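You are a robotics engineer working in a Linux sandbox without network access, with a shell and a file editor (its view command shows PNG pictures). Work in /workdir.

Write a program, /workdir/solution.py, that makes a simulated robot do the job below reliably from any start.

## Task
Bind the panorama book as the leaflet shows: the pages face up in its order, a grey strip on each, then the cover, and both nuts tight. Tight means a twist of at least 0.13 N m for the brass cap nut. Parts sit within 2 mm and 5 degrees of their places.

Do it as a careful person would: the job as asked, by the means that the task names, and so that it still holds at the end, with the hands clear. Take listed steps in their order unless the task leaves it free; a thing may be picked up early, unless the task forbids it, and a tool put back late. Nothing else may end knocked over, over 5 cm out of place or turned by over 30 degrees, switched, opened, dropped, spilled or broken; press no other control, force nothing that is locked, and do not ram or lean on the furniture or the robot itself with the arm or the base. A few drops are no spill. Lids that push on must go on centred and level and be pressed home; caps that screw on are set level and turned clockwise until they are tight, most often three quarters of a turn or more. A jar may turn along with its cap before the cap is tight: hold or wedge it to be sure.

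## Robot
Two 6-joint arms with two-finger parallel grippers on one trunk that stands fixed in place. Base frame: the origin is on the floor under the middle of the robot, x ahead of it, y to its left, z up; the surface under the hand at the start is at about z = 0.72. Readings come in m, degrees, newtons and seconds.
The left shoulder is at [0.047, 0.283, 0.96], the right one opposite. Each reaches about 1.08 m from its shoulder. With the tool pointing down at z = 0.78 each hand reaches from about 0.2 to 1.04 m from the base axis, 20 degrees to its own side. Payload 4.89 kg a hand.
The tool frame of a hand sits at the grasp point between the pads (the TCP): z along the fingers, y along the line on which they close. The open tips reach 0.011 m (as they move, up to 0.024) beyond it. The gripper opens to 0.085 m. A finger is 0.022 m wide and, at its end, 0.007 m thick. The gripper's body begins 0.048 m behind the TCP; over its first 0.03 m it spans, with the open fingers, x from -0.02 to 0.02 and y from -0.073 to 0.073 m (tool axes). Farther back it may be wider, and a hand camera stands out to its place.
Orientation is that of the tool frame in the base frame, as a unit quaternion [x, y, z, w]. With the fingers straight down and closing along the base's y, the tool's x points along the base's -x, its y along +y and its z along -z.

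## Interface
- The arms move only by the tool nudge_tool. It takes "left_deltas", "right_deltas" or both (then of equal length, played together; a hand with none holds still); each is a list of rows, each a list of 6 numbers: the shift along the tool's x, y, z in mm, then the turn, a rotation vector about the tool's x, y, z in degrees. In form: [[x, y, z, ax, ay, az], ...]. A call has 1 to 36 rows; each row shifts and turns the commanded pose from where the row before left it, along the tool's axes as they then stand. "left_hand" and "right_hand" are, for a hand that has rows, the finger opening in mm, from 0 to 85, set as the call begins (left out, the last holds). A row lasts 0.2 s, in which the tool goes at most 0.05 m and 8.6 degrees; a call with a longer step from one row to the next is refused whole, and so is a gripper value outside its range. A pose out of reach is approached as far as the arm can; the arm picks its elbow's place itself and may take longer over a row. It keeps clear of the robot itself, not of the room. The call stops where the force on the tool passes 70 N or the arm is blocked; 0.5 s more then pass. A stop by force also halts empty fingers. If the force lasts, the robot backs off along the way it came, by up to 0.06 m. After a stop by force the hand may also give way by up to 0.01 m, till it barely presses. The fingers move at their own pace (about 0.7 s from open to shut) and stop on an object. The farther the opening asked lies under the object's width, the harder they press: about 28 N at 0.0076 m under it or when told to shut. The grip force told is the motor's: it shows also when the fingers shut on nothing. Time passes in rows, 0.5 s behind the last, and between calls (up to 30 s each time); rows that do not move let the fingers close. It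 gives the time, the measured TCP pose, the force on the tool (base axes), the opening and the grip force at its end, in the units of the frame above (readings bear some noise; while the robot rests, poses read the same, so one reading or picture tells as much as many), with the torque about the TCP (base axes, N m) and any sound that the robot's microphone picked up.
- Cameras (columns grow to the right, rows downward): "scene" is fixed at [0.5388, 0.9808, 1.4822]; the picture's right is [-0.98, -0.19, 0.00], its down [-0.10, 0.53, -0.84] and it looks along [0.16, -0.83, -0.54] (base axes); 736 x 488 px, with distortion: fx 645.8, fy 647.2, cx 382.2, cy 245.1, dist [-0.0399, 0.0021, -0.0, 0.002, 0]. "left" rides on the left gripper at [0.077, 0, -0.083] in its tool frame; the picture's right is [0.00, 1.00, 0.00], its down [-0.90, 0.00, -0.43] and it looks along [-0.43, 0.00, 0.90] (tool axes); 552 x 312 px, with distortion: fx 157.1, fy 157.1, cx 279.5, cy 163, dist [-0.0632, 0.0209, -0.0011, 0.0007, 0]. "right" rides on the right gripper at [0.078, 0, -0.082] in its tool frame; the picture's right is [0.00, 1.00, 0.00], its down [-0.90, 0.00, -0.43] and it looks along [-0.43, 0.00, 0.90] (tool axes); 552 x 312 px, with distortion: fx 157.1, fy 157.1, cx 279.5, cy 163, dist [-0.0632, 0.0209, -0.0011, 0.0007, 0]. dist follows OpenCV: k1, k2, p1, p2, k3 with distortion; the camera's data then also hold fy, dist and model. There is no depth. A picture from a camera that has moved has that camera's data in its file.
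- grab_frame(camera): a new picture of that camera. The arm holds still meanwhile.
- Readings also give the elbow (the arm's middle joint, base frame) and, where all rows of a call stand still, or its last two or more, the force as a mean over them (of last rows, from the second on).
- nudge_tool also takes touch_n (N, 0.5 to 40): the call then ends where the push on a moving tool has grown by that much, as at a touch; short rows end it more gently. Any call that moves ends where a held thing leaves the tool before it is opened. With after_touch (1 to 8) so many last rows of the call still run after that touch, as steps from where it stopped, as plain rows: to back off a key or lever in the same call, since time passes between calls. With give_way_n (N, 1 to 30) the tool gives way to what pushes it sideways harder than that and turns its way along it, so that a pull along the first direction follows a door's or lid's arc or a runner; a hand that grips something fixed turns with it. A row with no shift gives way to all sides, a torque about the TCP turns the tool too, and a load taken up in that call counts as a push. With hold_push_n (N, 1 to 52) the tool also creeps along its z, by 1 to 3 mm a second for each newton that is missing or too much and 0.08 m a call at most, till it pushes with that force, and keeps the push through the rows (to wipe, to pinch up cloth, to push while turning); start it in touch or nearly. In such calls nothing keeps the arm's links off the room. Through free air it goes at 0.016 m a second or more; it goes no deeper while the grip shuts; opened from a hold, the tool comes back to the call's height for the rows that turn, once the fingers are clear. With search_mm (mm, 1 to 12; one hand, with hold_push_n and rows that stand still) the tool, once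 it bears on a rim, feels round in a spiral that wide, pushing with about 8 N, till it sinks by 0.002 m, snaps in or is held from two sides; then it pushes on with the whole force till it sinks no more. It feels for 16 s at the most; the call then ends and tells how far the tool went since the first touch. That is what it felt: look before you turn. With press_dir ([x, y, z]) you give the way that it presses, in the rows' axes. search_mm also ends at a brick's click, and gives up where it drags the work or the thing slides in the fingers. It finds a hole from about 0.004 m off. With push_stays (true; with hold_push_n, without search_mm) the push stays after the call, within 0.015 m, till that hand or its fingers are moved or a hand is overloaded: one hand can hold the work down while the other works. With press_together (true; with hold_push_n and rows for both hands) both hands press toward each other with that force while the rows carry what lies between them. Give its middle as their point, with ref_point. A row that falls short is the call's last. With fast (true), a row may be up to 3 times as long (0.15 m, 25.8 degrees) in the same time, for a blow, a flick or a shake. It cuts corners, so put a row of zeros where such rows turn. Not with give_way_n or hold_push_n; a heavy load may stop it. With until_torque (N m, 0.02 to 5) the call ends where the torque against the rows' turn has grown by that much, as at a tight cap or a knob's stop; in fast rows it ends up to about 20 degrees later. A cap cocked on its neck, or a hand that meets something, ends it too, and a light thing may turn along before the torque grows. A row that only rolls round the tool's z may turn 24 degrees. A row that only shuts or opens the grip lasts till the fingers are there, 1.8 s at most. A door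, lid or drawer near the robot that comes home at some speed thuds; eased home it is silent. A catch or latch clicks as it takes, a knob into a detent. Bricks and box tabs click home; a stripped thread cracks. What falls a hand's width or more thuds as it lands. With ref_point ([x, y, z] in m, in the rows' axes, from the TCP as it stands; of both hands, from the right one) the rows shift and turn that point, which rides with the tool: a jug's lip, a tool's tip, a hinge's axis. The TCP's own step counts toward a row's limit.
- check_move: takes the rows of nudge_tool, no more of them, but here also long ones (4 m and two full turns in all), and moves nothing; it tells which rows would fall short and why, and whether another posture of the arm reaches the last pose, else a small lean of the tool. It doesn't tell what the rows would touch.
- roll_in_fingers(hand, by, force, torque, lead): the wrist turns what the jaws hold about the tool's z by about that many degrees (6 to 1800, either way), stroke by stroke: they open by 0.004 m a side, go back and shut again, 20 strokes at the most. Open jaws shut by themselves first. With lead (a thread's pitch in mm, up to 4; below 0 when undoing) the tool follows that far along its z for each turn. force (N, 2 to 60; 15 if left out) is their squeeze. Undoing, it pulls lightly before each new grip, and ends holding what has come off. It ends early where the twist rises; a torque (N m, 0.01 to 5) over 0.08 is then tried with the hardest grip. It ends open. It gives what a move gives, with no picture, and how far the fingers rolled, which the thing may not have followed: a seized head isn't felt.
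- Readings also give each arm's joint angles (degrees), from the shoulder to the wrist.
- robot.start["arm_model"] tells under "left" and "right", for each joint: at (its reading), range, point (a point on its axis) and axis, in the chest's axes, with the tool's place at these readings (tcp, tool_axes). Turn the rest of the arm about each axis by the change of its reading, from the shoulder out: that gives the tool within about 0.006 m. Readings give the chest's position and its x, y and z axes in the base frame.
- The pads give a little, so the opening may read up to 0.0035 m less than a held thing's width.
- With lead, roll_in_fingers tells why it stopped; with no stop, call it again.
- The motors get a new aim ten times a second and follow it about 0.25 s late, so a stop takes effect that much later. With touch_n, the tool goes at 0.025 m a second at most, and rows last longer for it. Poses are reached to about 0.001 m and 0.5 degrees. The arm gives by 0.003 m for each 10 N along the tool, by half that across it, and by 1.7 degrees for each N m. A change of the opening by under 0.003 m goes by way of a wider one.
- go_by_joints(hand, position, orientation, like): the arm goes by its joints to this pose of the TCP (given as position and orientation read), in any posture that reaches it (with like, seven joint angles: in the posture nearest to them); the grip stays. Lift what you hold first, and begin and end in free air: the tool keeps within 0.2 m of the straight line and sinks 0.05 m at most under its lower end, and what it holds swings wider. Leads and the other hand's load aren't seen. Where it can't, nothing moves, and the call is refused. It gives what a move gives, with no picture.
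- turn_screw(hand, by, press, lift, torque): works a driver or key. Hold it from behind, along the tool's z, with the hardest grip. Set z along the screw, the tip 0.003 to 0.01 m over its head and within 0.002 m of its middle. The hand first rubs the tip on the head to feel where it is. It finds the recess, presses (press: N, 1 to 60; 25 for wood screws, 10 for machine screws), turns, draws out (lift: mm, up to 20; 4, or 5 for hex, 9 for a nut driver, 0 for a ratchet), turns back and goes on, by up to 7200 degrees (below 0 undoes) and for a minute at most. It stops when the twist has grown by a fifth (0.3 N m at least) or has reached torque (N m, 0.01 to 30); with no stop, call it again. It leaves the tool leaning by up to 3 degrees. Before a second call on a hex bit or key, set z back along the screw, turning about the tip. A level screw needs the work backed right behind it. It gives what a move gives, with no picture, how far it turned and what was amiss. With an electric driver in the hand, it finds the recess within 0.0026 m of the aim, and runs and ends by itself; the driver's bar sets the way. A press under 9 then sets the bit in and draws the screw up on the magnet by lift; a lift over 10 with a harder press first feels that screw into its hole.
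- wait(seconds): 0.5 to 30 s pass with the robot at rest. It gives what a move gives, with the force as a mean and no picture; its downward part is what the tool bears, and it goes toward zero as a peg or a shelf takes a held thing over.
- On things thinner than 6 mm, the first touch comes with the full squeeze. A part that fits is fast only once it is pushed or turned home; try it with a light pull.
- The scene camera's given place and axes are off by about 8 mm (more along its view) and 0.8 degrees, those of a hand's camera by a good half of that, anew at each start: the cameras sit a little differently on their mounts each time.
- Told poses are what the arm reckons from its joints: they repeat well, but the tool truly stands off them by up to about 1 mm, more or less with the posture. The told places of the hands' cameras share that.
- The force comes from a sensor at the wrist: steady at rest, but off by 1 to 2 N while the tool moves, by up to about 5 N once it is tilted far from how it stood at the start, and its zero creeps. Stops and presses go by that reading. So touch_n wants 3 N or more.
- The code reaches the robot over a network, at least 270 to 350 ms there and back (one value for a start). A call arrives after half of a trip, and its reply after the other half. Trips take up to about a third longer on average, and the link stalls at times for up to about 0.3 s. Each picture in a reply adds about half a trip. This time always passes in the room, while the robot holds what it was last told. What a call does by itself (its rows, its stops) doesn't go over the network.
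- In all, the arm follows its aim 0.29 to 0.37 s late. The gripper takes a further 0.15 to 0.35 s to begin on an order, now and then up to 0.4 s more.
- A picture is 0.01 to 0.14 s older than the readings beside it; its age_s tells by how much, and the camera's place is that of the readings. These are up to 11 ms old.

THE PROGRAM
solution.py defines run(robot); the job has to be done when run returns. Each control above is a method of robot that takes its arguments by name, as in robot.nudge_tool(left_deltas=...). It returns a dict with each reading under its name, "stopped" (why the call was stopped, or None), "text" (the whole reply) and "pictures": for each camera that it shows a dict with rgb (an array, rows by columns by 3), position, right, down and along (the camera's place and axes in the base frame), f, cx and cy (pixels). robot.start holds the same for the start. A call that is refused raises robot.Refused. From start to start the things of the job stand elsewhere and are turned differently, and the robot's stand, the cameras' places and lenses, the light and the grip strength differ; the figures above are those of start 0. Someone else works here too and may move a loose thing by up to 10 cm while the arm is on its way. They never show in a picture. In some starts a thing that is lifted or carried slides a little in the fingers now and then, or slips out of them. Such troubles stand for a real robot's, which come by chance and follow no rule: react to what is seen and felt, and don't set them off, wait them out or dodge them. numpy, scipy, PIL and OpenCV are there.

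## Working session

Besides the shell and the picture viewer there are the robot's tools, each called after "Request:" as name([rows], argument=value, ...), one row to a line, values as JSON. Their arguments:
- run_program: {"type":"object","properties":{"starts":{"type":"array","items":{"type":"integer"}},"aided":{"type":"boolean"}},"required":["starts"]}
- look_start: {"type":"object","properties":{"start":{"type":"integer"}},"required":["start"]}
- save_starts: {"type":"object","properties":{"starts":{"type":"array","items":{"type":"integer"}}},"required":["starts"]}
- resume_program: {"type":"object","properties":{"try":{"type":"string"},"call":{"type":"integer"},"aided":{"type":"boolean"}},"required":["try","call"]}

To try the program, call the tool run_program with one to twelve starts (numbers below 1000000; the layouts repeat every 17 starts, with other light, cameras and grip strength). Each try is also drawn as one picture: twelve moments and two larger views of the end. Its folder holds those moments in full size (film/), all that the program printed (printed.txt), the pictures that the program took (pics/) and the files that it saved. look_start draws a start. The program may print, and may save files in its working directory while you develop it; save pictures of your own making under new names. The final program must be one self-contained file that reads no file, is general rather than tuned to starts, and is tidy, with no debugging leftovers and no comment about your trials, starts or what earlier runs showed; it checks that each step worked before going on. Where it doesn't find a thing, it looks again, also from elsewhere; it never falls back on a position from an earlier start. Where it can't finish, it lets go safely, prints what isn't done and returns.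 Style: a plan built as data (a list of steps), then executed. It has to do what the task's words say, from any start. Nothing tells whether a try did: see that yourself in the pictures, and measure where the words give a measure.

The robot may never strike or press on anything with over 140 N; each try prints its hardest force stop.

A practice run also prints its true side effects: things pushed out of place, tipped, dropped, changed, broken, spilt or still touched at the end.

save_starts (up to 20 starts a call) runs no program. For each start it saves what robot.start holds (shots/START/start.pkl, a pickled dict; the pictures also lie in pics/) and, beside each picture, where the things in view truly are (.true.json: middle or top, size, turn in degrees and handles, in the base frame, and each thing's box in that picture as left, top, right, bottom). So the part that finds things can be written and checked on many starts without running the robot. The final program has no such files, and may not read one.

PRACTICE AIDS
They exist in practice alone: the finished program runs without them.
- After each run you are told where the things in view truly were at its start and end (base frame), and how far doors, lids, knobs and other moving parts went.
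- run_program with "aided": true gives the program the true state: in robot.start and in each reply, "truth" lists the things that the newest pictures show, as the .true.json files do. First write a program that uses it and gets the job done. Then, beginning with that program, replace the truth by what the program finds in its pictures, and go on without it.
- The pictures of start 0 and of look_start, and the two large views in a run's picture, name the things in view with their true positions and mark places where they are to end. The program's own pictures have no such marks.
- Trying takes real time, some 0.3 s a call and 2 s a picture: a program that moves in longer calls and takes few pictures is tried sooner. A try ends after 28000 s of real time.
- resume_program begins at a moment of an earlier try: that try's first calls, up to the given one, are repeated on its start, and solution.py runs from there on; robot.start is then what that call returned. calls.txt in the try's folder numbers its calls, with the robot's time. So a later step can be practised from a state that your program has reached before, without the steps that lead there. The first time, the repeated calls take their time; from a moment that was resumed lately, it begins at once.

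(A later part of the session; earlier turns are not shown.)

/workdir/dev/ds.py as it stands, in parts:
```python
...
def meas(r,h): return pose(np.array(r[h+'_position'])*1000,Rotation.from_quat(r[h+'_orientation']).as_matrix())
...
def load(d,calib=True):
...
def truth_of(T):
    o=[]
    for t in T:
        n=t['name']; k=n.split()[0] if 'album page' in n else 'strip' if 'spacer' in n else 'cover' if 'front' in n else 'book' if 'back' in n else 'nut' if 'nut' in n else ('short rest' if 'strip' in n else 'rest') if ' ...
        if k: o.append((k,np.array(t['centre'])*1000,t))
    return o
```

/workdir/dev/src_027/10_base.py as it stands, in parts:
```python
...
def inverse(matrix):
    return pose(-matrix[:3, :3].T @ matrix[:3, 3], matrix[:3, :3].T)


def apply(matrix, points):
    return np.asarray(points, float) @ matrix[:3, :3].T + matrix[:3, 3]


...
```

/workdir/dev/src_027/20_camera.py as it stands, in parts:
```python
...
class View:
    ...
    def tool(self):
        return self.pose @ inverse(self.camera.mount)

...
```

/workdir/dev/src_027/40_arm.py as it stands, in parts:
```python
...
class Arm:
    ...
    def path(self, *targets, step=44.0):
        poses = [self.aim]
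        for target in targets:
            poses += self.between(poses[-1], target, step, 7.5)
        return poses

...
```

```bash
cd /workdir/dev; tail -12 e6.py | cut -c1-260; ls ../runs | tr '\n' ' '; for r in 021 022 023 024; do echo; echo == $r; cut -c1-150 ../runs/$r*/out.txt | grep -v -E 'wedged|home' | tail -n 14; done; cat ds.py | head -40
```

```text
        path=R.path(target,step=3.0)+[target]*n
        st=[untwist(inverse(a)@b) for a,b in zip(path,path[1:])]
        R.reading=robot.nudge_tool(right_deltas=[np.r_[x[:3],np.degrees(x[3:])].round(4).tolist() for x in st]); R.aim=target
        print(tag,R.reading['stopped'],(R.measured()-p0)[:3,3].round(1),np.degrees(untwist(R.measured()@inverse(p0))[3:]).round(1),R.force,R.reading['right_ft_torque'],R.reading['left_wrist_force'],'%.1f'%R.opening)
        if R.reading['stopped']: raise SystemExit
    side=np.cross(UP,d); side*=-np.sign(side[1])
    def rest(n):
        for _ in range(n):
            R.reading=robot.wait(seconds=30); print('  wait',(R.measured()-p0)[:3,3].round(1),R.force,R.reading['left_wrist_force'],rel(job)[:2])
    go(shifted(a0,d*9),'pull',3); rest(3)
    go(a0,'back',3)
    go(shifted(a0,side*16),'side',3); rest(4)
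002_start1 003_start0 004_start0 005_start0 005_start3 005_start5 005_start6 006_start22 007_start17 007_start18 007_start19 007_start20 007_start21 007_start23 007_start24 007_start25 008_start26 008_start27 008_start28 008_start29 008_start30 008_start31 008_start32 008_start33 009_start2 010_start2 011_start2 012_start2 013_start11 013_start2 013_start3 013_start6 014_start2 015_start2 016_start2 017_start2 018_start2 019_start34 019_start35 019_start37 019_start38 019_start40 019_start41 019_start42 019_start43 020_start34 021_start34 022_start34 023_start34 024_start34 025_start34 026_start34 027_start36 027_start39 027_start44 027_start45 027_start47 027_start48 027_start49 027_start50 027_start51 027_start57 027_start58 027_start59 
== 021
[13] grip 15.9 22.2
[13] (834.6 -4.5 782.1 | 113.4 113.4 -25.1) [ 0.   -0.42 -0.91] [-0.    0.91 -0.42] True
[15] feel True (833.3 -4.8 783.7 | 113.5 113.4 -25.3)
[16] press [-6.9  0.8 24.4] (833.4 -4.4 782.8 | 113.5 112.8 -25.4)
[17] [('space', [827, -77, 754], 133.0, 1), ('green', [840, -50, 755], -90.0, 0), ('back ', [840, -50, 757], -90.0, 0)]
[17] == step thread strip
[18] 0 None [ 0.1 -0.4 -1.1] [0.9 1.5 0.4] [-6.9  0.8 24.4] 15.9
[19] 1 None [ 0.8 -0.3 -1. ] [-0.9  2.5  0. ] [-6.9  0.8 24.4] 15.9
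[20] 2 None [ 1.5 -0.6 -0.9] [-2.6  4.1 -0.3] [-6.9  0.8 24.4] 15.9
[21] 3 None [ 2.  -0.7 -1. ] [-4.8  5.6 -0.1] [-6.9  0.8 24.4] 15.9
[22] 4 None [ 2.2 -1.2 -1.1] [-6.6  7.1 -0.3] [-6.9  0.8 24.4] 15.9
[23] 5 None [ 2.3 -1.5 -1.1] [-8.3  9.4 -0.4] [-6.9  0.8 24.4] 15.9
[24] 6 fell short [ 2.5 -1.6 -1.2] [-11.1  10.3  -0.6] [-6.9  0.8 24.4] 15.9
[25] [('space', [829, -79, 754], 134.0, 1), ('green', [841, -51, 754], -90.0, 0), ('back ', [841, -51, 757], -90.0, 0)]

== 022
[15] (834.6 -4.5 782.1 | 113.4 113.4 -25.1) [ 0.   -0.42 -0.91] [-0.    0.91 -0.42] True
[17] feel True (833.3 -4.5 783.5 | 113.5 113.2 -25.3)
[18] press [-6.5  0.7 24.5] (833.4 -4.5 782.9 | 113.3 112.7 -25.4)
[19] [('space', [827, -77, 754], 134.0, 1), ('green', [840, -50, 754], -90.0, 0), ('back ', [840, -50, 757], -90.0, 0)]
[19] == step thread strip
[20] 9 None [ 2.2 -1.5 -0.3] [-0.1  0.4  0.2] [-9.8  9.2  0.3] [0.22, 0.13, -0.03] [-4.3, -2.2, 24.9] 15.9
[21] 12 None [ 2.6 -2.  -0.2] [0.2 0.6 0.3] [-13.7  11.9   0.3] [0.33, 0.24, -0.02] [-3.5, -3.3, 24.4] 15.9
[22] 15 None [ 3.1 -2.5 -0.3] [0.6 1.  0.3] [-17.8  16.6   0.9] [0.48, 0.38, -0.06] [-2.5, -4.2, 24.1] 15.9
[23] 18 None [ 6.2 -5.8 -0.5] [0.5 0.9 0.3] [-15.9  14.2  -0.2] [0.38, 0.34, -0.04] [-2.3, -3.9, 24.0] 15.9
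[24] 21 None [ 8.3 -7.9 -0.6] [0.4 0.8 0.3] [-14.3  13.4   1. ] [0.46, 0.31, -0.07] [-2.3, -3.8, 24.1] 15.9
[25] 24 None [ 10.8 -10.8  -0.8] [0.4 0.7 0.2] [-13.1  12.5   0.1] [0.36, 0.21, -0.07] [-2.6, -3.6, 24.6] 15.9
[26] 27 None [ 13.3 -12.7  -0.5] [0.3 0.6 0.2] [-13.   11.5  -0.2] [0.4, 0.22, -0.07] [-2.3, -3.9, 24.8] 15.9
[27] 30 None [ 14.5 -14.2  -0.8] [0.4 0.8 0.3] [-15.6  12.9   1.3] [0.49, 0.3, -0.07] [-2.3, -3.8, 24.3] 15.9
[28] [('space', [830, -80, 754], 134.0, 1), ('green', [841, -52, 754], -90.0, 0), ('back ', [841, -51, 757], -90.0, 0)]

== 023
[11]   no touch (0.2 -0.9 1.3 | -0.0 0.4 0.1) growth 0.5
[13] grip 15.9 22.0
[13] (834.6 -4.5 782.1 | 113.4 113.4 -25.1) [ 0.   -0.42 -0.91] [-0.    0.91 -0.42] True
[15] feel True (833.4 -4.6 783.4 | 113.7 113.4 -25.4)
[16] press [-9.9  1.6 34.7] (833.6 -4.5 782.6 | 113.8 112.8 -25.3)
[17] [('space', [827, -77, 754], 133.0, 1), ('green', [840, -50, 754], -90.0, 0), ('back ', [840, -50, 757], -90.0, 0)]
[17] == step thread strip
[18] 4 None [-1.5 -1.8 -0.6] [-0.1 -0.4 -0.4] [8.9 3.8 0.1] [0.14, -0.14, -0.34] [-10.1, 0.5, 35.0] 15.9
[19] 8 None [-2.4 -2.8 -0.5] [ 0.1 -1.  -0.6] [17.6  9.6 -0.4] [0.23, -0.26, -0.41] [-9.5, -0.8, 35.5] 15.9
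[20] 12 None [-3.3 -3.4 -0.4] [ 0.4 -1.4 -0.8] [25.5 14.9 -1.2] [0.29, -0.46, -0.49] [-10.3, -0.8, 35.7] 16.5
[21] [('space', [826, -78, 754], 132.0, 1), ('green', [839, -51, 754], -91.0, 0), ('back ', [840, -51, 757], -91.0, 0)]
[22] 16 None [-4.  -4.1  0. ] [ 0.6 -2.  -0.9] [32.6 20.2 -3.4] [0.3, -0.53, -0.59] [-9.9, -0.6, 36.7] 15.9
[23] 20 None [-4.8 -4.9  0.5] [ 0.9 -2.5 -1. ] [40.9 27.  -3.6] [0.44, -0.76, -0.71] [-10.4, -0.6, 37.1] 15.9
[24] 24 stopped in row 3 (right hand): the held thing left the tool; the commanded pose is now the measured one [-4.2 -4.7  0.7] [ 1.3 -3.2 -1.8] [ 8.

== 024
[12] block [(5, 1.14), (15, 0.94), (29, 0.64), (50, 0.44), (29, 0.74), (14, 0.94), (4, 0.84)]
[25] page [(5, 0.24), (14, 0.04), (29, -0.16), (50, -0.26), (31, -0.16), (14, 0.14), (7, 0.34)]
import pickle,glob,os,time,sys,numpy as np
for _f in sorted(glob.glob('/workdir/src/*.py')): exec(compile(open(_f).read(),_f,'exec'))
np.set_printoptions(precision=2,suppress=True,linewidth=190)
def rundir(s): return sorted(glob.glob('/workdir/runs/00[678]_start%d'%(s+17)))[0]
def meas(r,h): return pose(np.array(r[h+'_position'])*1000,Rotation.from_quat(r[h+'_orientation']).as_matrix())
def rd(p): return cv2.imread(p)[:,:,::-1].copy()
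def load(d,calib=True):
    if isinstance(d,int): d=rundir(d)
    L=pickle.load(open(d+'/rec.pkl','rb')); s=L[0][2]; cams={}; V={'left':[],'right':[]}; last=s; T={}
    for h in V: s['pictures'][h]['rgb']=rd(d+'/pics/000_%s.png'%h); cams[h]=Camera(s['pictures'][h],meas(s,h))
    fs=sorted(f for f in glob.glob(d+'/pics/*.png') if not os.path.basename(f).startswith('000_')); i=0
    for n,(name,k,r,tag) in enumerate(L):
        for t in r.get('truth') or []: T[(t['name'],tuple(t['centre']))]=t
        if name=='grab_frame':
            h=k['camera']; p=r['pictures'][h]; p['rgb']=rd(fs[i]); assert h in fs[i]; i+=1
            v=View(p,cams[h],last[h+'_gripper_width']*1000,meas(last,h)[:3,3]); v.tag=tag; v.call=n; v.side=h; v.last=last; V[h].append(v)
        elif 'left_position' in r: last=r
    c='/workdir/dev/cache/cal_'+os.path.basename(d)+'.pkl'
    if calib:
        if os.path.exists(c):
            for h,(a,b) in pickle.load(open(c,'rb')).items(): cams[h].fix,cams[h].told=a,b
            for h in V:
                for v in V[h]: v.clear=cams[h].clear_of_gripper(v.opening)
                if V[h]: cams[h].tone=table_tone([v for v in V[h] if v.tag=='survey'])
        else:
            for h in V:
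                if V[h]: cams[h].calibrate([v for v in V[h] if v.tag=='survey'])
            pickle.dump({h:(cams[h].fix,cams[h].told) for h in V},open(c,'wb'))
    return V,cams,list(T.values()),s
def save(name,img): cv2.imwrite('/workdir/v/'+name+'.png',np.clip(img,0,255).astype(np.uint8)[:,:,::-1])
def grid(I,n):
    I=list(I)+[np.zeros_like(I[0])]*(-len(I)%n)
    return np.vstack([np.hstack(I[i:i+n]) for i in range(0,len(I),n)])

PAL=np.array([(120,70,40),(230,190,130),(255,255,255),(110,130,150),(255,110,140),(255,0,0),(255,255,0),(0,200,0),(0,80,255),(160,0,255)],float)
def paint(v): return np.einsum('khw,kc->hwc',v.layers.reshape(-1,312,552)[:len(PAL)]/255,PAL)*(0.4+0.6*v.clear[...,None])

def overlay(v,things,k=2):
    im=cv2.resize(v.rgb,None,fx=k,fy=k,interpolation=cv2.INTER_CUBIC).clip(0,255).astype(np.uint8).copy()
    for t in things:
```

```bash
cd /workdir/dev; cat > t34.py <<'E'
from rl import *
import re
for d in sorted(glob.glob('/workdir/runs/019*')+glob.glob('/workdir/runs/027*')+glob.glob('/workdir/runs/013*')):
    L=pickle.load(open(d+'/rec.pkl','rb')); out=open(d+'/out.txt').read().splitlines()
    kind=None; first=None; n=0
    for l in out:
        m=re.match(r'\[(\d+)\] pick (\w+) (\w+)',l)
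        if m: kind,h,first=m.group(2),m.group(3),None
        m=re.match(r'\[(\d+)\] +held (.*) met (\d+) (\d+) (.*)',l)
        if m and kind!='nut':
            c=int(m.group(1)); n+=1
            r=L[c][2]
            if 'truth' not in r: continue
            last=next(L[i][2] for i in range(c,-1,-1) if 'left_position' in L[i][2]); tool=meas(last,h)
            T=[(np.linalg.norm(x-tool[:3,3]+(0,0,22)),x,t) for k,x,t in truth_of(r['truth']) if k==kind]
            if not T: continue
            cand=[apply(inverse(tool),x) for _,x,t in T]; p=min(cand,key=lambda p:abs(p[1]-(-9 if 0 else 0))*0.3+abs(p[2]-22)+abs(p[0])*0.1)
            if first is None: first=p
            a,b=int(m.group(3)),int(m.group(4))
            if b>a+3 or np.linalg.norm(p-first)>2.5: print(os.path.basename(d)[:3],d[-2:],c,kind,'true shift',(p-first).round(0),'|',m.group(2).split(') (')[1],a,b,m.group(5))
    print(os.path.basename(d),n)
E
python3 t34.py | cut -c1-150
```

```text
013_start11 50
013_start2 63
013 t3 434 green true shift [0. 0. 0.] | -0.1 0.5 1.6 | 3.7 0.9 0.6) 68 72 0.97
013_start3 101
013 t6 104 strip true shift [2. 1. 2.] | 0.8 0.1 -1.5 | 2.8 -1.2 -0.1) 36 38 0.84
013 t6 106 strip true shift [2. 1. 2.] | 0.7 0.1 -1.0 | 2.8 -0.7 -0.1) 37 37 0.86
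013 t6 108 strip true shift [2. 0. 2.] | 0.6 0.0 -0.6 | 2.4 -0.5 -0.1) 35 35 0.85
013 t6 110 strip true shift [ 2. -0.  2.] | 0.7 0.1 -0.9 | 2.1 -0.6 -0.1) 38 38 0.86
013 t6 112 strip true shift [2. 1. 2.] | 0.7 0.1 -0.8 | 1.7 -0.4 -0.1) 37 37 0.86
013_start6 41
019 34 189 green true shift [ 3. -1.  1.] | 0.0 -0.1 -1.2 | -3.4 1.1 -0.4) 69 75 0.80
019 34 193 green true shift [ 3. -0.  1.] | -0.0 -0.0 -0.0 | 0.2 0.1 0.0) 75 75 0.82
019 34 195 green true shift [ 3. -0.  1.] | -0.0 -0.0 -0.0 | 0.6 0.1 0.0) 75 75 0.81
019 34 450 strip true shift [0. 0. 0.] | -2.0 0.4 -6.9 | 2.7 -3.2 -0.5) 12 26 0.30
019 34 452 strip true shift [2. 1. 7.] | 3.0 -0.8 -4.9 | -0.3 -6.5 1.4) 14 23 0.24
019 34 454 strip true shift [2. 1. 5.] | -1.5 -0.1 -0.5 | -3.5 0.7 -0.0) 21 22 0.41
019 34 456 strip true shift [2. 1. 5.] | -2.8 0.0 -1.3 | -2.2 1.1 0.1) 21 21 0.40
019 34 458 strip true shift [2. 1. 5.] | -4.0 -0.1 -2.3 | -4.2 1.2 0.1) 20 19 0.38
019 34 460 strip true shift [1. 1. 6.] | -1.8 -0.0 -0.7 | -2.8 0.7 -0.1) 22 22 0.40
019 34 463 strip true shift [1. 1. 6.] | 5.1 -0.1 0.0 | -3.5 -4.0 0.2) 21 11 0.37
019 34 465 strip true shift [2. 1. 6.] | -2.7 -0.6 -5.8 | -3.5 -2.6 0.4) 20 10 0.38
019 34 467 strip true shift [2. 1. 6.] | -0.4 -0.1 0.1 | -3.2 0.4 -0.2) 22 22 0.38
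019 34 469 strip true shift [1. 1. 5.] | -3.6 -0.5 -5.9 | -4.1 -1.8 0.3) 21 11 0.39
019 34 471 strip true shift [2. 0. 6.] | -3.0 -0.1 -1.5 | -3.7 1.2 -0.1) 21 22 0.37
019 34 474 strip true shift [2. 0. 5.] | -2.9 -0.1 -1.4 | -4.8 1.0 -0.0) 20 21 0.35
019 34 476 strip true shift [2. 1. 6.] | -3.8 0.1 -1.9 | -2.6 1.2 0.1) 19 20 0.36
019 34 478 strip true shift [2. 0. 6.] | -2.6 0.1 -1.2 | -1.6 1.0 -0.1) 20 20 0.35
019 34 480 strip true shift [2. 1. 6.] | -1.9 0.0 -0.9 | -4.2 0.7 -0.0) 22 21 0.39
019 34 482 strip true shift [2. 0. 6.] | -2.9 0.0 -1.5 | -5.5 1.0 0.0) 21 21 0.38
019 34 484 strip true shift [2. 0. 5.] | -1.8 0.1 -0.9 | -3.6 0.7 -0.1) 21 22 0.36
019 34 486 strip true shift [1. 0. 6.] | -2.4 0.0 -1.2 | -3.6 0.9 -0.1) 21 21 0.36
019 34 489 strip true shift [2. 1. 6.] | -6.6 -0.5 -8.0 | -5.1 -1.0 0.5) 21 9 0.33
019 34 491 strip true shift [1. 1. 6.] | -3.5 0.2 -1.9 | -2.4 1.1 -0.0) 20 20 0.36
019 34 493 strip true shift [2. 0. 7.] | -1.9 0.1 -1.0 | -1.7 0.7 -0.2) 20 20 0.38
019 34 495 strip true shift [2. 0. 6.] | -2.7 0.1 -1.5 | -2.8 0.8 -0.2) 21 21 0.38
019 34 497 strip true shift [ 1. -0.  6.] | -2.5 -0.0 -1.4 | -4.6 0.7 -0.2) 21 21 0.36
019 34 500 strip true shift [1. 1. 6.] | -1.0 0.1 -0.6 | -0.4 0.2 -0.7) 20 20 0.48
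019_start34 94
019 35 82 red true shift [0. 0. 0.] | 0.2 -0.1 -0.7 | -2.1 -0.2 -0.3) 76 83 0.86
019 35 118 strip true shift [-1. -0. -1.] | -0.7 -0.2 3.1 | 0.5 2.1 -0.0) 36 41 0.90
019 35 125 strip true shift [-0.  0.  0.] | 0.6 0.2 -2.1 | -1.7 -1.4 -0.2) 36 40 0.89
019 35 238 strip true shift [-0. -0.  0.] | -2.4 -0.4 3.4 | 0.3 1.5 0.2) 33 37 0.88
019 35 310 strip true shift [ 0. -0. -0.] | -0.9 0.2 3.7 | -0.5 2.5 -0.2) 25 29 0.70
019 35 444 strip true shift [ 0. -0. -1.] | 1.3 0.5 4.6 | -2.3 -2.0 0.0) 32 37 0.88
019_start35 92
019_start37 67
019 38 154 strip true shift [-0. -1.  3.] | -0.5 -0.2 -0.9 | 1.7 0.4 0.3) 30 31 0.79
019 38 309 purple true shift [-0. -0.  1.] | -0.5 0.1 -1.2 | -0.7 2.6 0.3) 53 80 0.65
019_start38 58
019 40 197 strip true shift [ 1.  0. -0.] | -0.1 -0.4 2.2 | -0.7 -2.3 -0.2) 29 35 0.78
019 40 312 strip true shift [ 0. -1. -0.] | 0.5 0.0 -2.0 | 1.1 -2.3 -0.1) 33 38 0.74
019 40 473 strip true shift [ 2. -2. -0.] | 0.4 0.2 -1.2 | -1.7 -0.8 -0.4) 41 39 0.80
019 40 475 strip true shift [ 2. -2.  1.] | 2.3 0.2 -1.9 | -0.3 0.7 -0.4) 38 31 0.83
019 40 831 cover true shift [-0.  0. -0.] | 1.0 0.1 0.6 | -0.7 -0.9 0.1) 33 39 1.25
019_start40 71
019 41 174 strip true shift [ 0.  0. -3.] | 4.7 0.5 -12.7 | -2.6 -1.8 -0.2) 21 20 0.58
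019_start41 89
019_start42 1
019 43 235 blue true shift [0. 0. 0.] | 7.9 -0.1 0.3 | -0.2 0.1 0.3) 60 93 0.54
019_start43 57
027 36 93 strip true shift [-1.  0.  3.] | -0.9 0.2 -1.9 | 2.4 -0.7 0.0) 35 37 0.86
027 36 95 strip true shift [-1.  1.  3.] | 0.2 0.1 -2.4 | 0.6 -0.4 -0.1) 35 36 0.86
027 36 97 strip true shift [-1.  0.  4.] | -0.9 0.1 -1.4 | 0.5 -0.0 -0.0) 34 34 0.82
027 36 99 strip true shift [-1.  0.  3.] | 0.2 0.1 -2.3 | 1.1 -0.3 -0.0) 35 35 0.85
027 36 101 strip true shift [-1.  0.  3.] | 0.1 0.1 -2.4 | 0.8 -0.4 0.0) 33 35 0.83
027 36 103 strip true shift [-1.  0.  3.] | 0.2 0.1 -2.2 | 1.2 -0.1 -0.1) 39 38 0.87
027_start36 23
027_start39 52
027 44 110 red true shift [ 3.  1. -0.] | -0.3 -0.0 -0.1 | -0.0 0.1 -0.0) 73 71 0.93
027 44 114 red true shift [2. 1. 1.] | -0.3 0.0 -0.2 | 0.2 -0.0 -0.0) 73 72 0.94
027 44 197 strip true shift [ 3. -0.  1.] | 0.2 0.2 -2.9 | 2.7 -0.5 -0.1) 35 38 0.82
027 44 201 strip true shift [ 2. -0.  2.] | 0.4 0.1 -3.1 | 0.8 -0.6 -0.0) 37 40 0.83
027 44 203 strip true shift [ 2. -0.  2.] | 0.2 -0.0 -1.8 | -0.1 0.3 -0.0) 39 39 0.84
027 44 326 purple true shift [0. 0. 0.] | -1.4 0.8 0.8 | 0.5 0.6 -3.0) 31 85 0.88
027 44 349 purple true shift [2. 0. 1.] | 0.6 0.0 -0.4 | -0.3 -0.4 0.1) 81 81 0.94
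027_start44 53
027 45 218 strip true shift [ 0. -1. -0.] | -1.3 0.2 1.7 | 0.7 1.0 -0.1) 29 33 0.72
027 45 365 strip true shift [-1.  0.  0.] | -0.1 0.2 -1.7 | 2.5 0.1 0.0) 22 26 0.74
027_start45 63
027 47 172 strip true shift [-1.  0. -0.] | 1.1 0.1 -2.2 | 2.0 -1.9 -0.1) 33 37 0.82
027 47 251 strip true shift [0. 0. 0.] | -12.9 -0.0 -0.1 | -2.1 0.9 -0.0) 19 38 0.50
027 47 341 strip true shift [-2. -1.  2.] | -0.6 0.0 -0.8 | 1.2 -0.3 0.0) 36 35 0.86
027 47 367 purple true shift [ 1. -0. -0.] | 1.4 0.3 1.0 | 0.6 0.1 0.8) 78 84 0.93
027_start47 49
027_start48 35
027 49 315 strip true shift [0. 0. 0.] | 36.9 -0.0 9.4 | 0.4 1.7 -0.1) 5 23 0.21
027 49 441 strip true shift [ 0. -0. -0.] | -11.1 0.5 5.1 | -5.7 -8.1 0.2) 29 33 0.84
027_start49 49
027_start50 3
027_start51 30
027 57 98 red true shift [ 1. -1. -1.] | 1.0 -0.4 0.8 | -6.7 -0.5 -0.1) 53 63 0.84
027 57 226 green true shift [ 1.  1. -4.] | -0.4 0.4 4.4 | -3.1 -0.5 -0.1) 53 70 0.83
027 57 228 green true shift [ 1.  0. -3.] | -0.0 -0.0 -0.2 | 0.6 0.1 -0.0) 72 73 0.84
027 57 230 green true shift [ 1.  0. -4.] | -0.0 -0.0 -0.4 | 0.7 0.2 0.0) 72 73 0.85
027 57 232 green true shift [ 2.  0. -4.] | -0.0 -0.0 -0.1 | 0.6 -0.0 -0.0) 70 70 0.85
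027 57 234 green true shift [ 1.  0. -4.] | -0.1 0.0 -0.2 | 1.0 0.0 0.0) 75 75 0.88
027 57 349 strip true shift [-0.  0. -0.] | -2.4 0.1 0.8 | -0.1 0.2 0.1) 31 35 0.80
027_start57 44
027 58 99 strip true shift [ 0.  0. -1.] | 1.2 0.1 -2.1 | 0.9 -1.5 -0.1) 30 34 0.79
027_start58 57
027 59 64 red true shift [0. 0. 0.] | 1.2 -0.5 -0.3 | -8.8 0.4 2.7) 19 56 0.57
027 59 268 strip true shift [ 0. -1. -1.] | -1.7 -0.5 4.0 | 0.6 -3.6 0.2) 21 31 0.75
027 59 277 strip true shift [ 0. -1. -0.] | 1.3 0.3 -1.6 | -1.1 2.5 -0.3) 27 31 0.77
027 59 365 cover true shift [ 0. -0.  1.] | -2.2 -0.1 0.1 | 0.1 0.5 0.6) 33 38 1.25
027_start59 63
```

```bash
cd /workdir/dev; cat ed.py; cat t17.py; cat t31.py; sed -n 40,80p ds.py
```

```text
def sub(f,a,b,n=1):
    f='/workdir/src/'+f; s=open(f).read(); assert s.count(a)>=1,(f,a); assert n==0 or s.count(a)==n,(f,a,s.count(a)); open(f,'w').write(s.replace(a,b))
def between(f,a,b,new):
    f='/workdir/src/'+f; s=open(f).read(); assert s.count(a)==1,(f,a,s.count(a)); i=s.index(a); j=s.index(b,i+1) if b else len(s); open(f,'w').write(s[:i]+new+s[j:])
from ds import *
import builtins
class FakeRobot:
    class Refused(Exception): pass
R=pickle.load(open('cache/ref.pkl','rb'))
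import ds; ds.checkpoint=lambda *a:None
class Dry(Binder):
    def travel(s,arm,target,opening=None):
        if not arm.reaches(target,0): s.notes.append('UNREACH%.0f'%arm.posture(target)[0])
        arm.aim=target
    def inspect(s,arm,thing,yaw=None):
        s.viewpoints(arm,thing.centre,yaw or 0); v=FakeRobot(); v.camera=arm.camera; thing.closeups=[v]; s.n+=1; return [v]
    def see_load(s,*a): pass
    def survey(s): s.notes.append('SURVEY')
    def posts_in(s,v,b): return b
    def pick(s,arm,g):
        s.forget_closeups(); s.scene.things.remove(g.thing); arm.load=Load(g.thing.kind,g.width,g.hold,g.hold); arm.aim=g.tool
        s.notes.append('%s%s%.0f'%(g.thing.kind[:3],arm.side[0].upper(),g.cost)+('w%.0f'%g.width if g.width not in(16,18,56) else ''))
    def drag(s,m):
        t=m.thing; t.pose=shifted(levelled(t.pose,apply(t.pose,t.shape.corners)[:,2].min()),m.shift); s.notes.append('DRAG%s%s'%(t.centre.round(),m.shift.round())); s.forget_closeups()
    def let_go(s,arm,place):
        t=Thing(arm.load.kind,place,0.7); s.scene.things.append(t); arm.load=None
        if overlap(t,s.scene.fixed['book'])<0.5: s.notes.append('PUT%s'%place[:3,3].round())
        return t
    def thread(s,part):
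        arm=s.fetch(part,[a for a in s.arms if a.side in s.books],s.way_in); seat=shifted(s.way_in(arm,arm.load,s.relief())[0],UP*(s.scene.level-HOVER)); arm.load=None; s.scene.stack.append(Thing(part,seat))
    def home_in(s,*a): pass
    def screw(s,post):
        T=s.turners(post); s.notes.append('T'+''.join('%s%.0f'%(a.side[0],a.posture(s.over_post(a,post,31))[0]) for a in T)); arm=s.fetch('nut',T,lambda a,l,r:a in T and slope(l.hold)<1.5); arm.load=None
        s.scene.stack.append(Thing('nut',pose(apply(s.books[arm.side],hole_places('cover')[post]+UP*31))))
    def tighten(s,post): s.turners(post)
Arm.follow=lambda *a,**k:None; Arm.feel=lambda *a,**k:False; Arm.look=lambda s:None; Arm.move=lambda *a,**k:None
_p=print
for L in map(int,sys.argv[1:]) if sys.argv[1:] else range(17):
    r=FakeRobot(); r.start=pickle.load(open('/workdir/shots/0/start.pkl','rb')); job=Dry(r); job.notes=[]; job.n=0
    c='cache/table%d.pkl'%L
    if not os.path.exists(c):
        V,cams,T,_=load(L); ch=Chart([v for h in V for v in V[h] if v.tag=='survey']); pickle.dump((ch.origin,ch.table()),open(c,'wb'))
    sc=job.scene=Scene.__new__(Scene); sc.overview=Chart.__new__(Chart); sc.overview.origin,sc.table=pickle.load(open(c,'rb')); sc.stack=[]
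    things=[Thing(k,p,0.9) for k,p,_ in R[L]]; sc.fixed={t.kind:t for t in things if t.kind in HIDING}; sc.things=[t for t in things if t.kind not in HIDING]
    job.books={a.side:sc.fixed['book'].pose for a in job.arms if L!=5 or a.side=='right'}
    t0=time.time(); builtins.print=lambda *a,**k:job.notes.append(' '.join(map(str,a))) if a[0].startswith(('TROU','Stop')) else None
    try: execute(job,PLAN[1:])
    except SystemExit: pass
    finally: builtins.print=_p
    builtins.print=_p; print(L,'%.0fs'%(time.time()-t0),job.n,' '.join(job.notes),flush=True)
from ds import *
for s,c in ((6,(781,-56)),(5,(797,-159)),(5,(1007,-69))):
    V,cams,T,_=load(s); sv=[v for h in V for v in V[h] if v.tag=='survey']
    sc=Scene(sv); sc.update(sv); t=min(sc.of_kind('strip'),key=lambda t:np.linalg.norm(t.centre[:2]-c)); print(s,t.centre,slope(t.pose),t.score)
    cl=[v for h in V for v in V[h] if v.tag.startswith('spacer strip[%g'%(c[0]/1000))]
    print(len(cl),[v.pose[:3,3].round() for v in cl])
    if cl: sc.review(t,cl[:2]); t=min(sc.of_kind('strip'),key=lambda t:np.linalg.norm(t.centre[:2]-c)); print('  close',t.centre,slope(t.pose),t.score)
    class R: start=pickle.load(open('/workdir/shots/0/start.pkl','rb'))
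    job=Binder(R); job.scene=sc; job.books={a.side:sc.fixed['book'].pose for a in job.arms if s!=5 or a.side=='right'}
    for m in job.moves(t,job.way_in): print('   ',m.thing.kind,m.arm.side,'%.1f'%m.cost,m.shift if m.shift is not None else '', m.grasp and (m.grasp.width,m.grasp.opening,fmt(inverse(m.thing.pose)@m.tool@FINGERS_DOWN)))
    for t in things:
        P=t.shape.outline(t.pose,v)[0]; Q=apply(t.pose,P); px=v.project(Q); ok=apply(inverse(v.pose),Q)[:,2]>30
        for p in px[ok]: cv2.circle(im,tuple(((p+0.5)*k*16-8).astype(int)),12,(0,255,255) if t.kind!='strip' else (0,255,0),-1,cv2.LINE_AA,4)
    return im
def truth_of(T):
    o=[]
    for t in T:
        n=t['name']; k=n.split()[0] if 'album page' in n else 'strip' if 'spacer' in n else 'cover' if 'front' in n else 'book' if 'back' in n else 'nut' if 'nut' in n else ('short rest' if 'strip' in n else 'rest') if 'rest' in n else 'leaflet' if 'leaflet' in n else None
        if k: o.append((k,np.array(t['centre'])*1000,t))
    return o
```

```bash
cd /workdir; wc -l src/*.py; cat src/10_base.py src/20_camera.py
```

```text
   119 src/10_base.py
   250 src/20_camera.py
   273 src/30_shapes.py
   291 src/35_scene.py
   153 src/40_arm.py
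   159 src/45_grasps.py
   749 src/50_job.py
  1994 total
"""Binds the panorama book: five pages with a strip on each, the cover, two cap nuts.

The hand cameras are calibrated on the spot, the loose parts are found by colour and measured by
fitting their edges, and each step of PLAN is then picked, threaded on the posts and checked.
Lengths are in mm and poses are 4 x 4 matrices in the base frame unless said otherwise.
"""
import copy
import itertools
from dataclasses import dataclass, replace
from functools import cached_property

import cv2
import numpy as np
from scipy.optimize import least_squares
from scipy.spatial.transform import Rotation

PAGE_ORDER = ("red", "yellow", "green", "blue", "purple")
PLAN = [{"do": "survey"},
        *({"do": "thread", "part": part} for page in PAGE_ORDER for part in (page, "strip")),
        {"do": "thread", "part": "cover"},
        *({"do": "screw", "post": post} for post in (0, 1)),
        *({"do": "tighten", "post": post} for post in (1, 0, 1)),
        {"do": "withdraw"}]

TABLE = 720.0
UP = np.array([0.0, 0.0, 1.0])


class Trouble(Exception):
    """A step did not work out as it should."""


# ---------------------------------------------------------------------------------- geometry

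def pose(position=(0, 0, 0), axes=None):
    matrix = np.eye(4)
    matrix[:3, 3] = position
    if axes is not None:
        matrix[:3, :3] = axes
    return matrix


def turn(axis, degrees):
    return pose(axes=Rotation.from_euler(axis, degrees, degrees=True).as_matrix())


def twist(vector):
    """The pose for a shift and a rotation vector (radians)."""
    return pose(vector[:3], Rotation.from_rotvec(vector[3:6]).as_matrix())


def untwist(matrix):
    return np.r_[matrix[:3, 3], Rotation.from_matrix(matrix[:3, :3]).as_rotvec()]


def inverse(matrix):
    return pose(-matrix[:3, :3].T @ matrix[:3, 3], matrix[:3, :3].T)


def apply(matrix, points):
    return np.asarray(points, float) @ matrix[:3, :3].T + matrix[:3, 3]


def shifted(matrix, shift):
    return pose(shift) @ matrix


def levelled(matrix, height):
    return pose(np.r_[matrix[:2, 3], height]) @ turn("z", heading(matrix))


def distance(first, second):
    return np.linalg.norm((first - second)[:3, 3])


def unit(vectors):
    return vectors / np.maximum(np.linalg.norm(vectors, axis=-1, keepdims=True), 1e-12)


def wrap(degrees):
    return (degrees + 180.0) % 360.0 - 180.0


def heading(matrix):
    return np.degrees(np.arctan2(matrix[1, 0], matrix[0, 0]))


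def slope(matrix):
    """Angle between the pose's z axis and the vertical, whichever way up."""
    return np.degrees(np.arccos(min(1.0, abs(matrix[2, 2]))))


def lattice(*axes):
    return np.stack(np.meshgrid(*axes, indexing="ij"), -1).reshape(-1, len(axes)).astype(float)


def corners(box):
    return lattice(box[0:2], box[2:4], box[4:6])


FINGERS_DOWN = turn("y", 180)


def tool_pose(position, yaw, lean=(0.0, 0.0)):
    """Fingers down, turned by yaw, then leant by a level rotation vector (radians)."""
    return twist(np.r_[position, lean, 0.0]) @ turn("z", yaw) @ FINGERS_DOWN


def yaw_and_lean(tool):
    axis = np.cross(-UP, tool[:3, 2])
    lean = unit(axis) * np.arccos(np.clip(-tool[2, 2], -1, 1))
    return heading(twist(np.r_[0, 0, 0, -lean]) @ tool @ FINGERS_DOWN), lean[:2]


def tip_reach(opening):
    """How far the finger tips stand beyond the TCP; they swing forward as they close."""
    return float(np.interp(opening, (0, 16, 26, 40, 48, 56, 63, 70, 78, 85),
                           (24.0, 24.3, 23.8, 22.5, 21.3, 19.8, 18.2, 16.3, 13.6, 10.8)))


# ----------------------------------------------------------------------------------- cameras

def told_pose(picture):
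    axes = Rotation.from_matrix(np.c_[picture["right"], picture["down"], picture["along"]])
    return pose(np.array(picture["position"]) * 1000, axes.as_matrix())


def sample(image, pixels, order=cv2.INTER_LINEAR):
    """The image at an array of pixel places (two axes or more); zero outside it."""
    flat = np.asarray(pixels, np.float32).reshape(len(pixels), -1, 2)
    values = cv2.remap(image, flat[..., 0], flat[..., 1], order)
    return values.reshape(pixels.shape[:-1] + image.shape[2:])


def peak(curves):
    """Place of each curve's maximum, to a fraction of a step."""
    rows = np.arange(len(curves))
    best = np.clip(curves.argmax(1), 1, curves.shape[1] - 2)
    left, middle, right = (curves[rows, best + k] for k in (-1, 0, 1))
    return best + np.clip(0.5 * (left - right) / np.minimum(left - 2 * middle + right, -1e-9), -1, 1)


def tamed(misfits):
    """Misfits rescaled so that the large ones count little in a sum of squares."""
    return np.sign(misfits) * np.sqrt(np.log1p(misfits ** 2))


class Camera:
    """A hand camera. `told` is its place on the tool as told; `fix` takes that to the true one."""

    def __init__(self, picture, tool):
        self.told = inverse(tool) @ told_pose(picture)
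        self.fix, self.tone = np.eye(4), np.zeros(3)
        self.focal = np.array([picture["f"], picture["fy"]])
        self.centre = np.array([picture["cx"], picture["cy"]])
        self.dist = picture["dist"]
        self.shape = picture["rgb"].shape[:2]
        grid = lattice(range(self.shape[0]), range(self.shape[1]))[:, ::-1].reshape(*self.shape, 2)
        self.rays = np.dstack([(grid - self.centre) / self.focal, np.ones(self.shape)])
        for _ in range(12):
            self.rays[..., :2] -= 0.7 * (self.pixels(self.rays) - grid) / self.focal

    @property
    def mount(self):
        return self.told @ self.fix

    def pixels(self, points):
        """Where points, given in the camera's own frame, appear."""
        k1, k2, p1, p2, k3 = self.dist
        depth = np.maximum(points[..., 2], 1.0)
        x, y = points[..., 0] / depth, points[..., 1] / depth
        r = np.minimum(x * x + y * y, 9.0)
        gain = 1 + r * (k1 + r * (k2 + r * k3))
        return self.centre + self.focal * np.stack([x * gain + 2 * p1 * x * y + p2 * (r + 2 * x * x),
                                                    y * gain + 2 * p2 * x * y + p1 * (r + 2 * y * y)], -1)

    def clear_of_gripper(self, opening):
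        """1 where the picture shows the room, 0 where it shows the gripper."""
        clear = np.ones(self.shape, np.uint8)
        tip, half = tip_reach(opening), opening / 2
        shapes = [corners((-20, 20, -42, 42, -80, -62))]
        for side in (-1, 1):
            shapes.append(corners((-11.5, 11.5, half - 0.3, half + 9, tip - 40, tip + 0.5)) * (1, side, 1))
            shapes.append(np.r_[corners((-15, 15, half + 3, half + 20, tip - 45, tip - 24)),
                                corners((-20, 20, 8, 66, -72, -60))] * (1, side, 1))
        for shape in shapes:
            outline = self.pixels(apply(inverse(self.mount), shape))
            cv2.fillConvexPoly(clear, cv2.convexHull(outline.round().astype(np.int32)), 0)
        clear[[0, -1]] = clear[:, [0, -1]] = 0
        return cv2.erode(clear, np.ones((3, 3), np.uint8)).astype(np.float32)

    def finger_edges(self, views, reach):
        """Points on the edges of the open fingers, where the pictures show them, and the normals."""
        image = np.median([view.rgb.mean(2) for view in views], 0).astype(np.float32)
        half = np.mean([view.opening for view in views]) / 2
        tip = tip_reach(2 * half)
        edges = [edge for y in (-half, half) for edge in (
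            ((7, y, tip), (-7, y, tip), (0, 0, 1)), ((-11, y, tip - 6), (-11, y, tip - 34), (-1, 0, 0)))]
        points = np.vstack([np.linspace(a, b, 8) for a, b, _ in edges])
        along = np.repeat([unit(np.subtract(b, a)) for a, b, _ in edges], 8, 0)
        outward = np.repeat([out for _, _, out in edges], 8, 0)
        places, normals = edge_normals(lambda p: self.pixels(apply(inverse(self.mount), p)), points, along, outward)
        steps = np.arange(-reach - 1, reach + 1.01, 0.25)
        profiles = sample(image, places[:, None] + steps[:, None] * normals[:, None], cv2.INTER_CUBIC)
        found = steps[2] + 0.25 * peak(profiles[:, 4:] - profiles[:, :-4])
        return points, places + found[:, None] * normals, normals

    def calibrate(self, views):
        """Finds the camera's true place from spots that two pictures share and from the fingers."""
        told = np.array([view.told for view in views])
        terms = np.vstack([np.c_[axes[:3, :3] @ self.told[:3, :3].T, np.eye(3)[:, :2]] for axes in told])
        spans = np.hstack([view.told[:3, 3] - view.reading for view in views])
        self.told = pose(np.linalg.lstsq(terms, spans, rcond=None)[0][:3], self.told[:3, :3])
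        state = np.zeros(6)
        for reach in (9, 4, 2):
            if reach > 2:
                first, second, rays, partners = shared_spots(views)
            points, places, normals = self.finger_edges(views, reach)

            def misfit(x):
                poses = told @ twist(x)
                skew = unit(np.cross(np.einsum("nij,nj->ni", poses[first, :3, :3], rays),
                                     np.einsum("nij,nj->ni", poses[second, :3, :3], partners)))
                gaps = np.sum(skew * (poses[first, :3, 3] - poses[second, :3, 3]), 1)
                fingers = np.sum((self.pixels(apply(inverse(self.told @ twist(x)), points)) - places) * normals, 1)
                return np.r_[tamed(gaps / 0.3) * np.sqrt(60 / len(gaps)), tamed(fingers / (0.25 * reach)) * 2,
                             x / (12, 12, 12, 0.02, 0.02, 0.02)]

            state = least_squares(misfit, state, x_scale=(1, 1, 1, 0.005, 0.005, 0.005)).x
            self.fix = twist(state)
        for view in views:
            view.clear = self.clear_of_gripper(view.opening)
        self.tone = table_tone(views)


def edge_normals(project, points, along, outward):
    """Pixels of points on edges, and the edges' outward normals in the picture."""
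    places = project(points)
    normals = unit(project(points + 0.1 * along) - places)[:, ::-1] * (1, -1)
    return places, normals * np.sign(np.sum(normals * (project(points + 0.1 * outward) - places), 1))[:, None]


def shared_spots(views):
    """Marked spots of the table that pairs of views both show: the two views, and a ray in each."""
    centre = np.mean([view.pose[:3, 3] for view in views], 0)
    size = 600
    origin = np.array([centre[0] - size / 2, centre[1] - size / 2, TABLE + 15])
    ground = (origin + lattice(range(size), range(size), [0])).reshape(size, size, 3)
    maps, masks = [], []
    for view in views:
        pixels = view.project(ground)
        maps.append(sample(view.rgb.mean(2), pixels, cv2.INTER_CUBIC))
        near = np.linalg.norm(ground[..., :2] - view.pose[:2, 3], axis=-1) < 200
        mask = (sample(view.clear, pixels) > 0.99) & near & (pixels[..., 1] < 230)
        masks.append(cv2.erode(mask.astype(np.uint8), np.ones((15, 15), np.uint8)))
    pairs = []
    for i, j in itertools.permutations(range(len(views)), 2):
        both = masks[i] & masks[j]
        if both.sum() < 3000:
            continue
        a, b = (np.clip(maps[k] * 100 / maps[k][both > 0].mean(), 0, 255).astype(np.uint8) for k in (i, j))
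        spots = cv2.goodFeaturesToTrack(a, 40, 0.03, 8, mask=both, blockSize=5)
        if spots is None:
            continue
        there, found, _ = cv2.calcOpticalFlowPyrLK(a, b, spots, None, winSize=(11, 11), maxLevel=2)
        back, again, _ = cv2.calcOpticalFlowPyrLK(b, a, there, None, winSize=(11, 11), maxLevel=2)
        for k in np.flatnonzero(found[:, 0] & again[:, 0] & (np.linalg.norm(back - spots, axis=2)[:, 0] < 0.3)):
            pairs.append([i, j] + [apply(inverse(views[n].pose), origin + (spot[k, 0, 1], spot[k, 0, 0], 0))
                                   for n, spot in ((i, spots), (j, there))])
    if len(pairs) < 30:
        raise Trouble("the pictures share too little to calibrate the camera")
    return [np.array(column) for column in zip(*pairs)]


# Each colour runs from a dull to a vivid shade of (log red/green, log blue/green), has a spread
# round that line, and a log brightness. All are taken relative to the table top.
COLOURS = {
    "table": ((-0.05, 0.08), (0.06, -0.10), 0.025, -0.05),
    "wood": ((-0.08, -0.02), (0.02, -0.24), 0.025, 0.35),
    "white": ((-0.21, 0.16), (-0.18, 0.11), 0.030, 0.85),
    "grey": ((-0.21, 0.21), (-0.26, 0.28), 0.037, 0.10),
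    "leather": ((0.24, 0.02), (0.44, -0.27), 0.050, -0.10),
    "red": ((0.60, 0.14), (1.00, 0.12), 0.090, -0.10),
    "yellow": ((-0.03, -0.46), (-0.01, -1.20), 0.070, 0.25),
    "green": ((-0.55, -0.13), (-1.05, -0.38), 0.090, -0.10),
    "blue": ((-0.46, 0.62), (-0.75, 0.82), 0.070, 0.00),
    "purple": ((0.06, 0.65), (0.23, 1.03), 0.080, 0.10),
    "gleam": ((-0.24, -0.02), (-0.16, -0.45), 0.040, 1.00),
}
BLENDS = {**{colour: (colour,) for colour in COLOURS if colour != "gleam"},
          "ground": ("table", "wood"), "brass": ("yellow", "gleam")}
LAYER = {colour: index for index, colour in enumerate(BLENDS)}


def log_colours(rgb):
    red, green, blue = np.moveaxis(np.log(rgb + 4), -1, 0)
    return np.stack([red - green, blue - green, (red + green + blue) / 3], -1)


def table_tone(views):
    """The colour that most of the table under the views has."""
    tones = []
    for view in views:
        pixels = view.project(lattice(*(np.arange(-150, 151, 10) + c for c in view.pose[:2, 3]), [TABLE]))[None]
        tones.append(log_colours(sample(view.rgb, pixels)[sample(view.clear, pixels) > 0.99]))
    tones = np.vstack(tones)
    tones = tones[(np.abs(tones[:, 0] - 0.28) < 0.18) & (np.abs(tones[:, 1] + 0.28) < 0.22)]
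    if len(tones) < 100:
        raise Trouble("the table is not in view")
    tone = np.median(tones, 0)
    for _ in range(3):
        tone = np.median(tones[(tones[:, 2] < tone[2] + 0.2) & (tones[:, 2] > tone[2] - 0.4)
                               & (tones[:, 0] + tones[:, 1] > tone[0] + tone[1] - 0.06)], 0)
    return tone


class View:
    """One picture of a hand camera."""

    def __init__(self, picture, camera, opening, reading):
        self.camera, self.opening, self.reading = camera, opening, reading
        self.told = told_pose(picture)
        self.rgb = picture["rgb"].astype(np.float32)
        self.clear = camera.clear_of_gripper(opening)

    @property
    def pose(self):
        return self.told @ self.camera.fix

    @property
    def tool(self):
        return self.pose @ inverse(self.camera.mount)

    def project(self, points):
        return self.camera.pixels(apply(inverse(self.pose), points))

    def shows(self, place, box):
        """Which pixels look into a box that is given in the frame `place`."""
        frame = inverse(place) @ self.pose
        near, far = 0.0, np.inf
        for axis in range(3):
            pace = np.float32(self.camera.rays @ frame[axis, :3] + 1e-9)
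            first, second = ((bound - frame[axis, 3]) / pace for bound in box[2 * axis:2 * axis + 2])
            near, far = np.maximum(near, np.minimum(first, second)), np.minimum(far, np.maximum(first, second))
        return near < far

    def without(self, pixels):
        """The same view, with these pixels left out of account."""
        view = copy.copy(self)
        view.layers, view.clear = self.layers, self.clear * ~pixels
        return view

    @cached_property
    def layers(self):
        """For each LAYER, one under the other, how surely each pixel has that colour (0 to 255)."""
        tones = log_colours(cv2.GaussianBlur(self.rgb, (0, 0), 0.6)) - np.float32(self.camera.tone)
        chroma, brightness = tones[..., :2], tones[..., 2]
        odds = {}
        for colour, (dull, vivid, spread, level) in COLOURS.items():
            line, offset = np.float32(np.subtract(vivid, dull)), chroma - np.float32(dull)
            offset -= np.clip(offset @ line / (line @ line), 0, 1)[..., None] * line
            misfit = (offset ** 2).sum(2) / spread ** 2 + np.maximum((brightness - level) / 0.3, (level - brightness) / 0.55) ** 2
            odds[colour] = (1 + misfit / 8) ** -4
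        total = sum(odds.values()) + 1e-3 + 0.05 * (brightness < -1)
        return np.vstack([(255 * sum(odds[colour] for colour in blend) / total).astype(np.uint8) for blend in BLENDS.values()])

    def colour_at(self, pixels, layer):
        rows = np.clip(pixels[..., 1], 0, len(self.rgb) - 1) + len(self.rgb) * layer
        return sample(self.layers, np.stack([pixels[..., 0], rows], -1)) / 255
```

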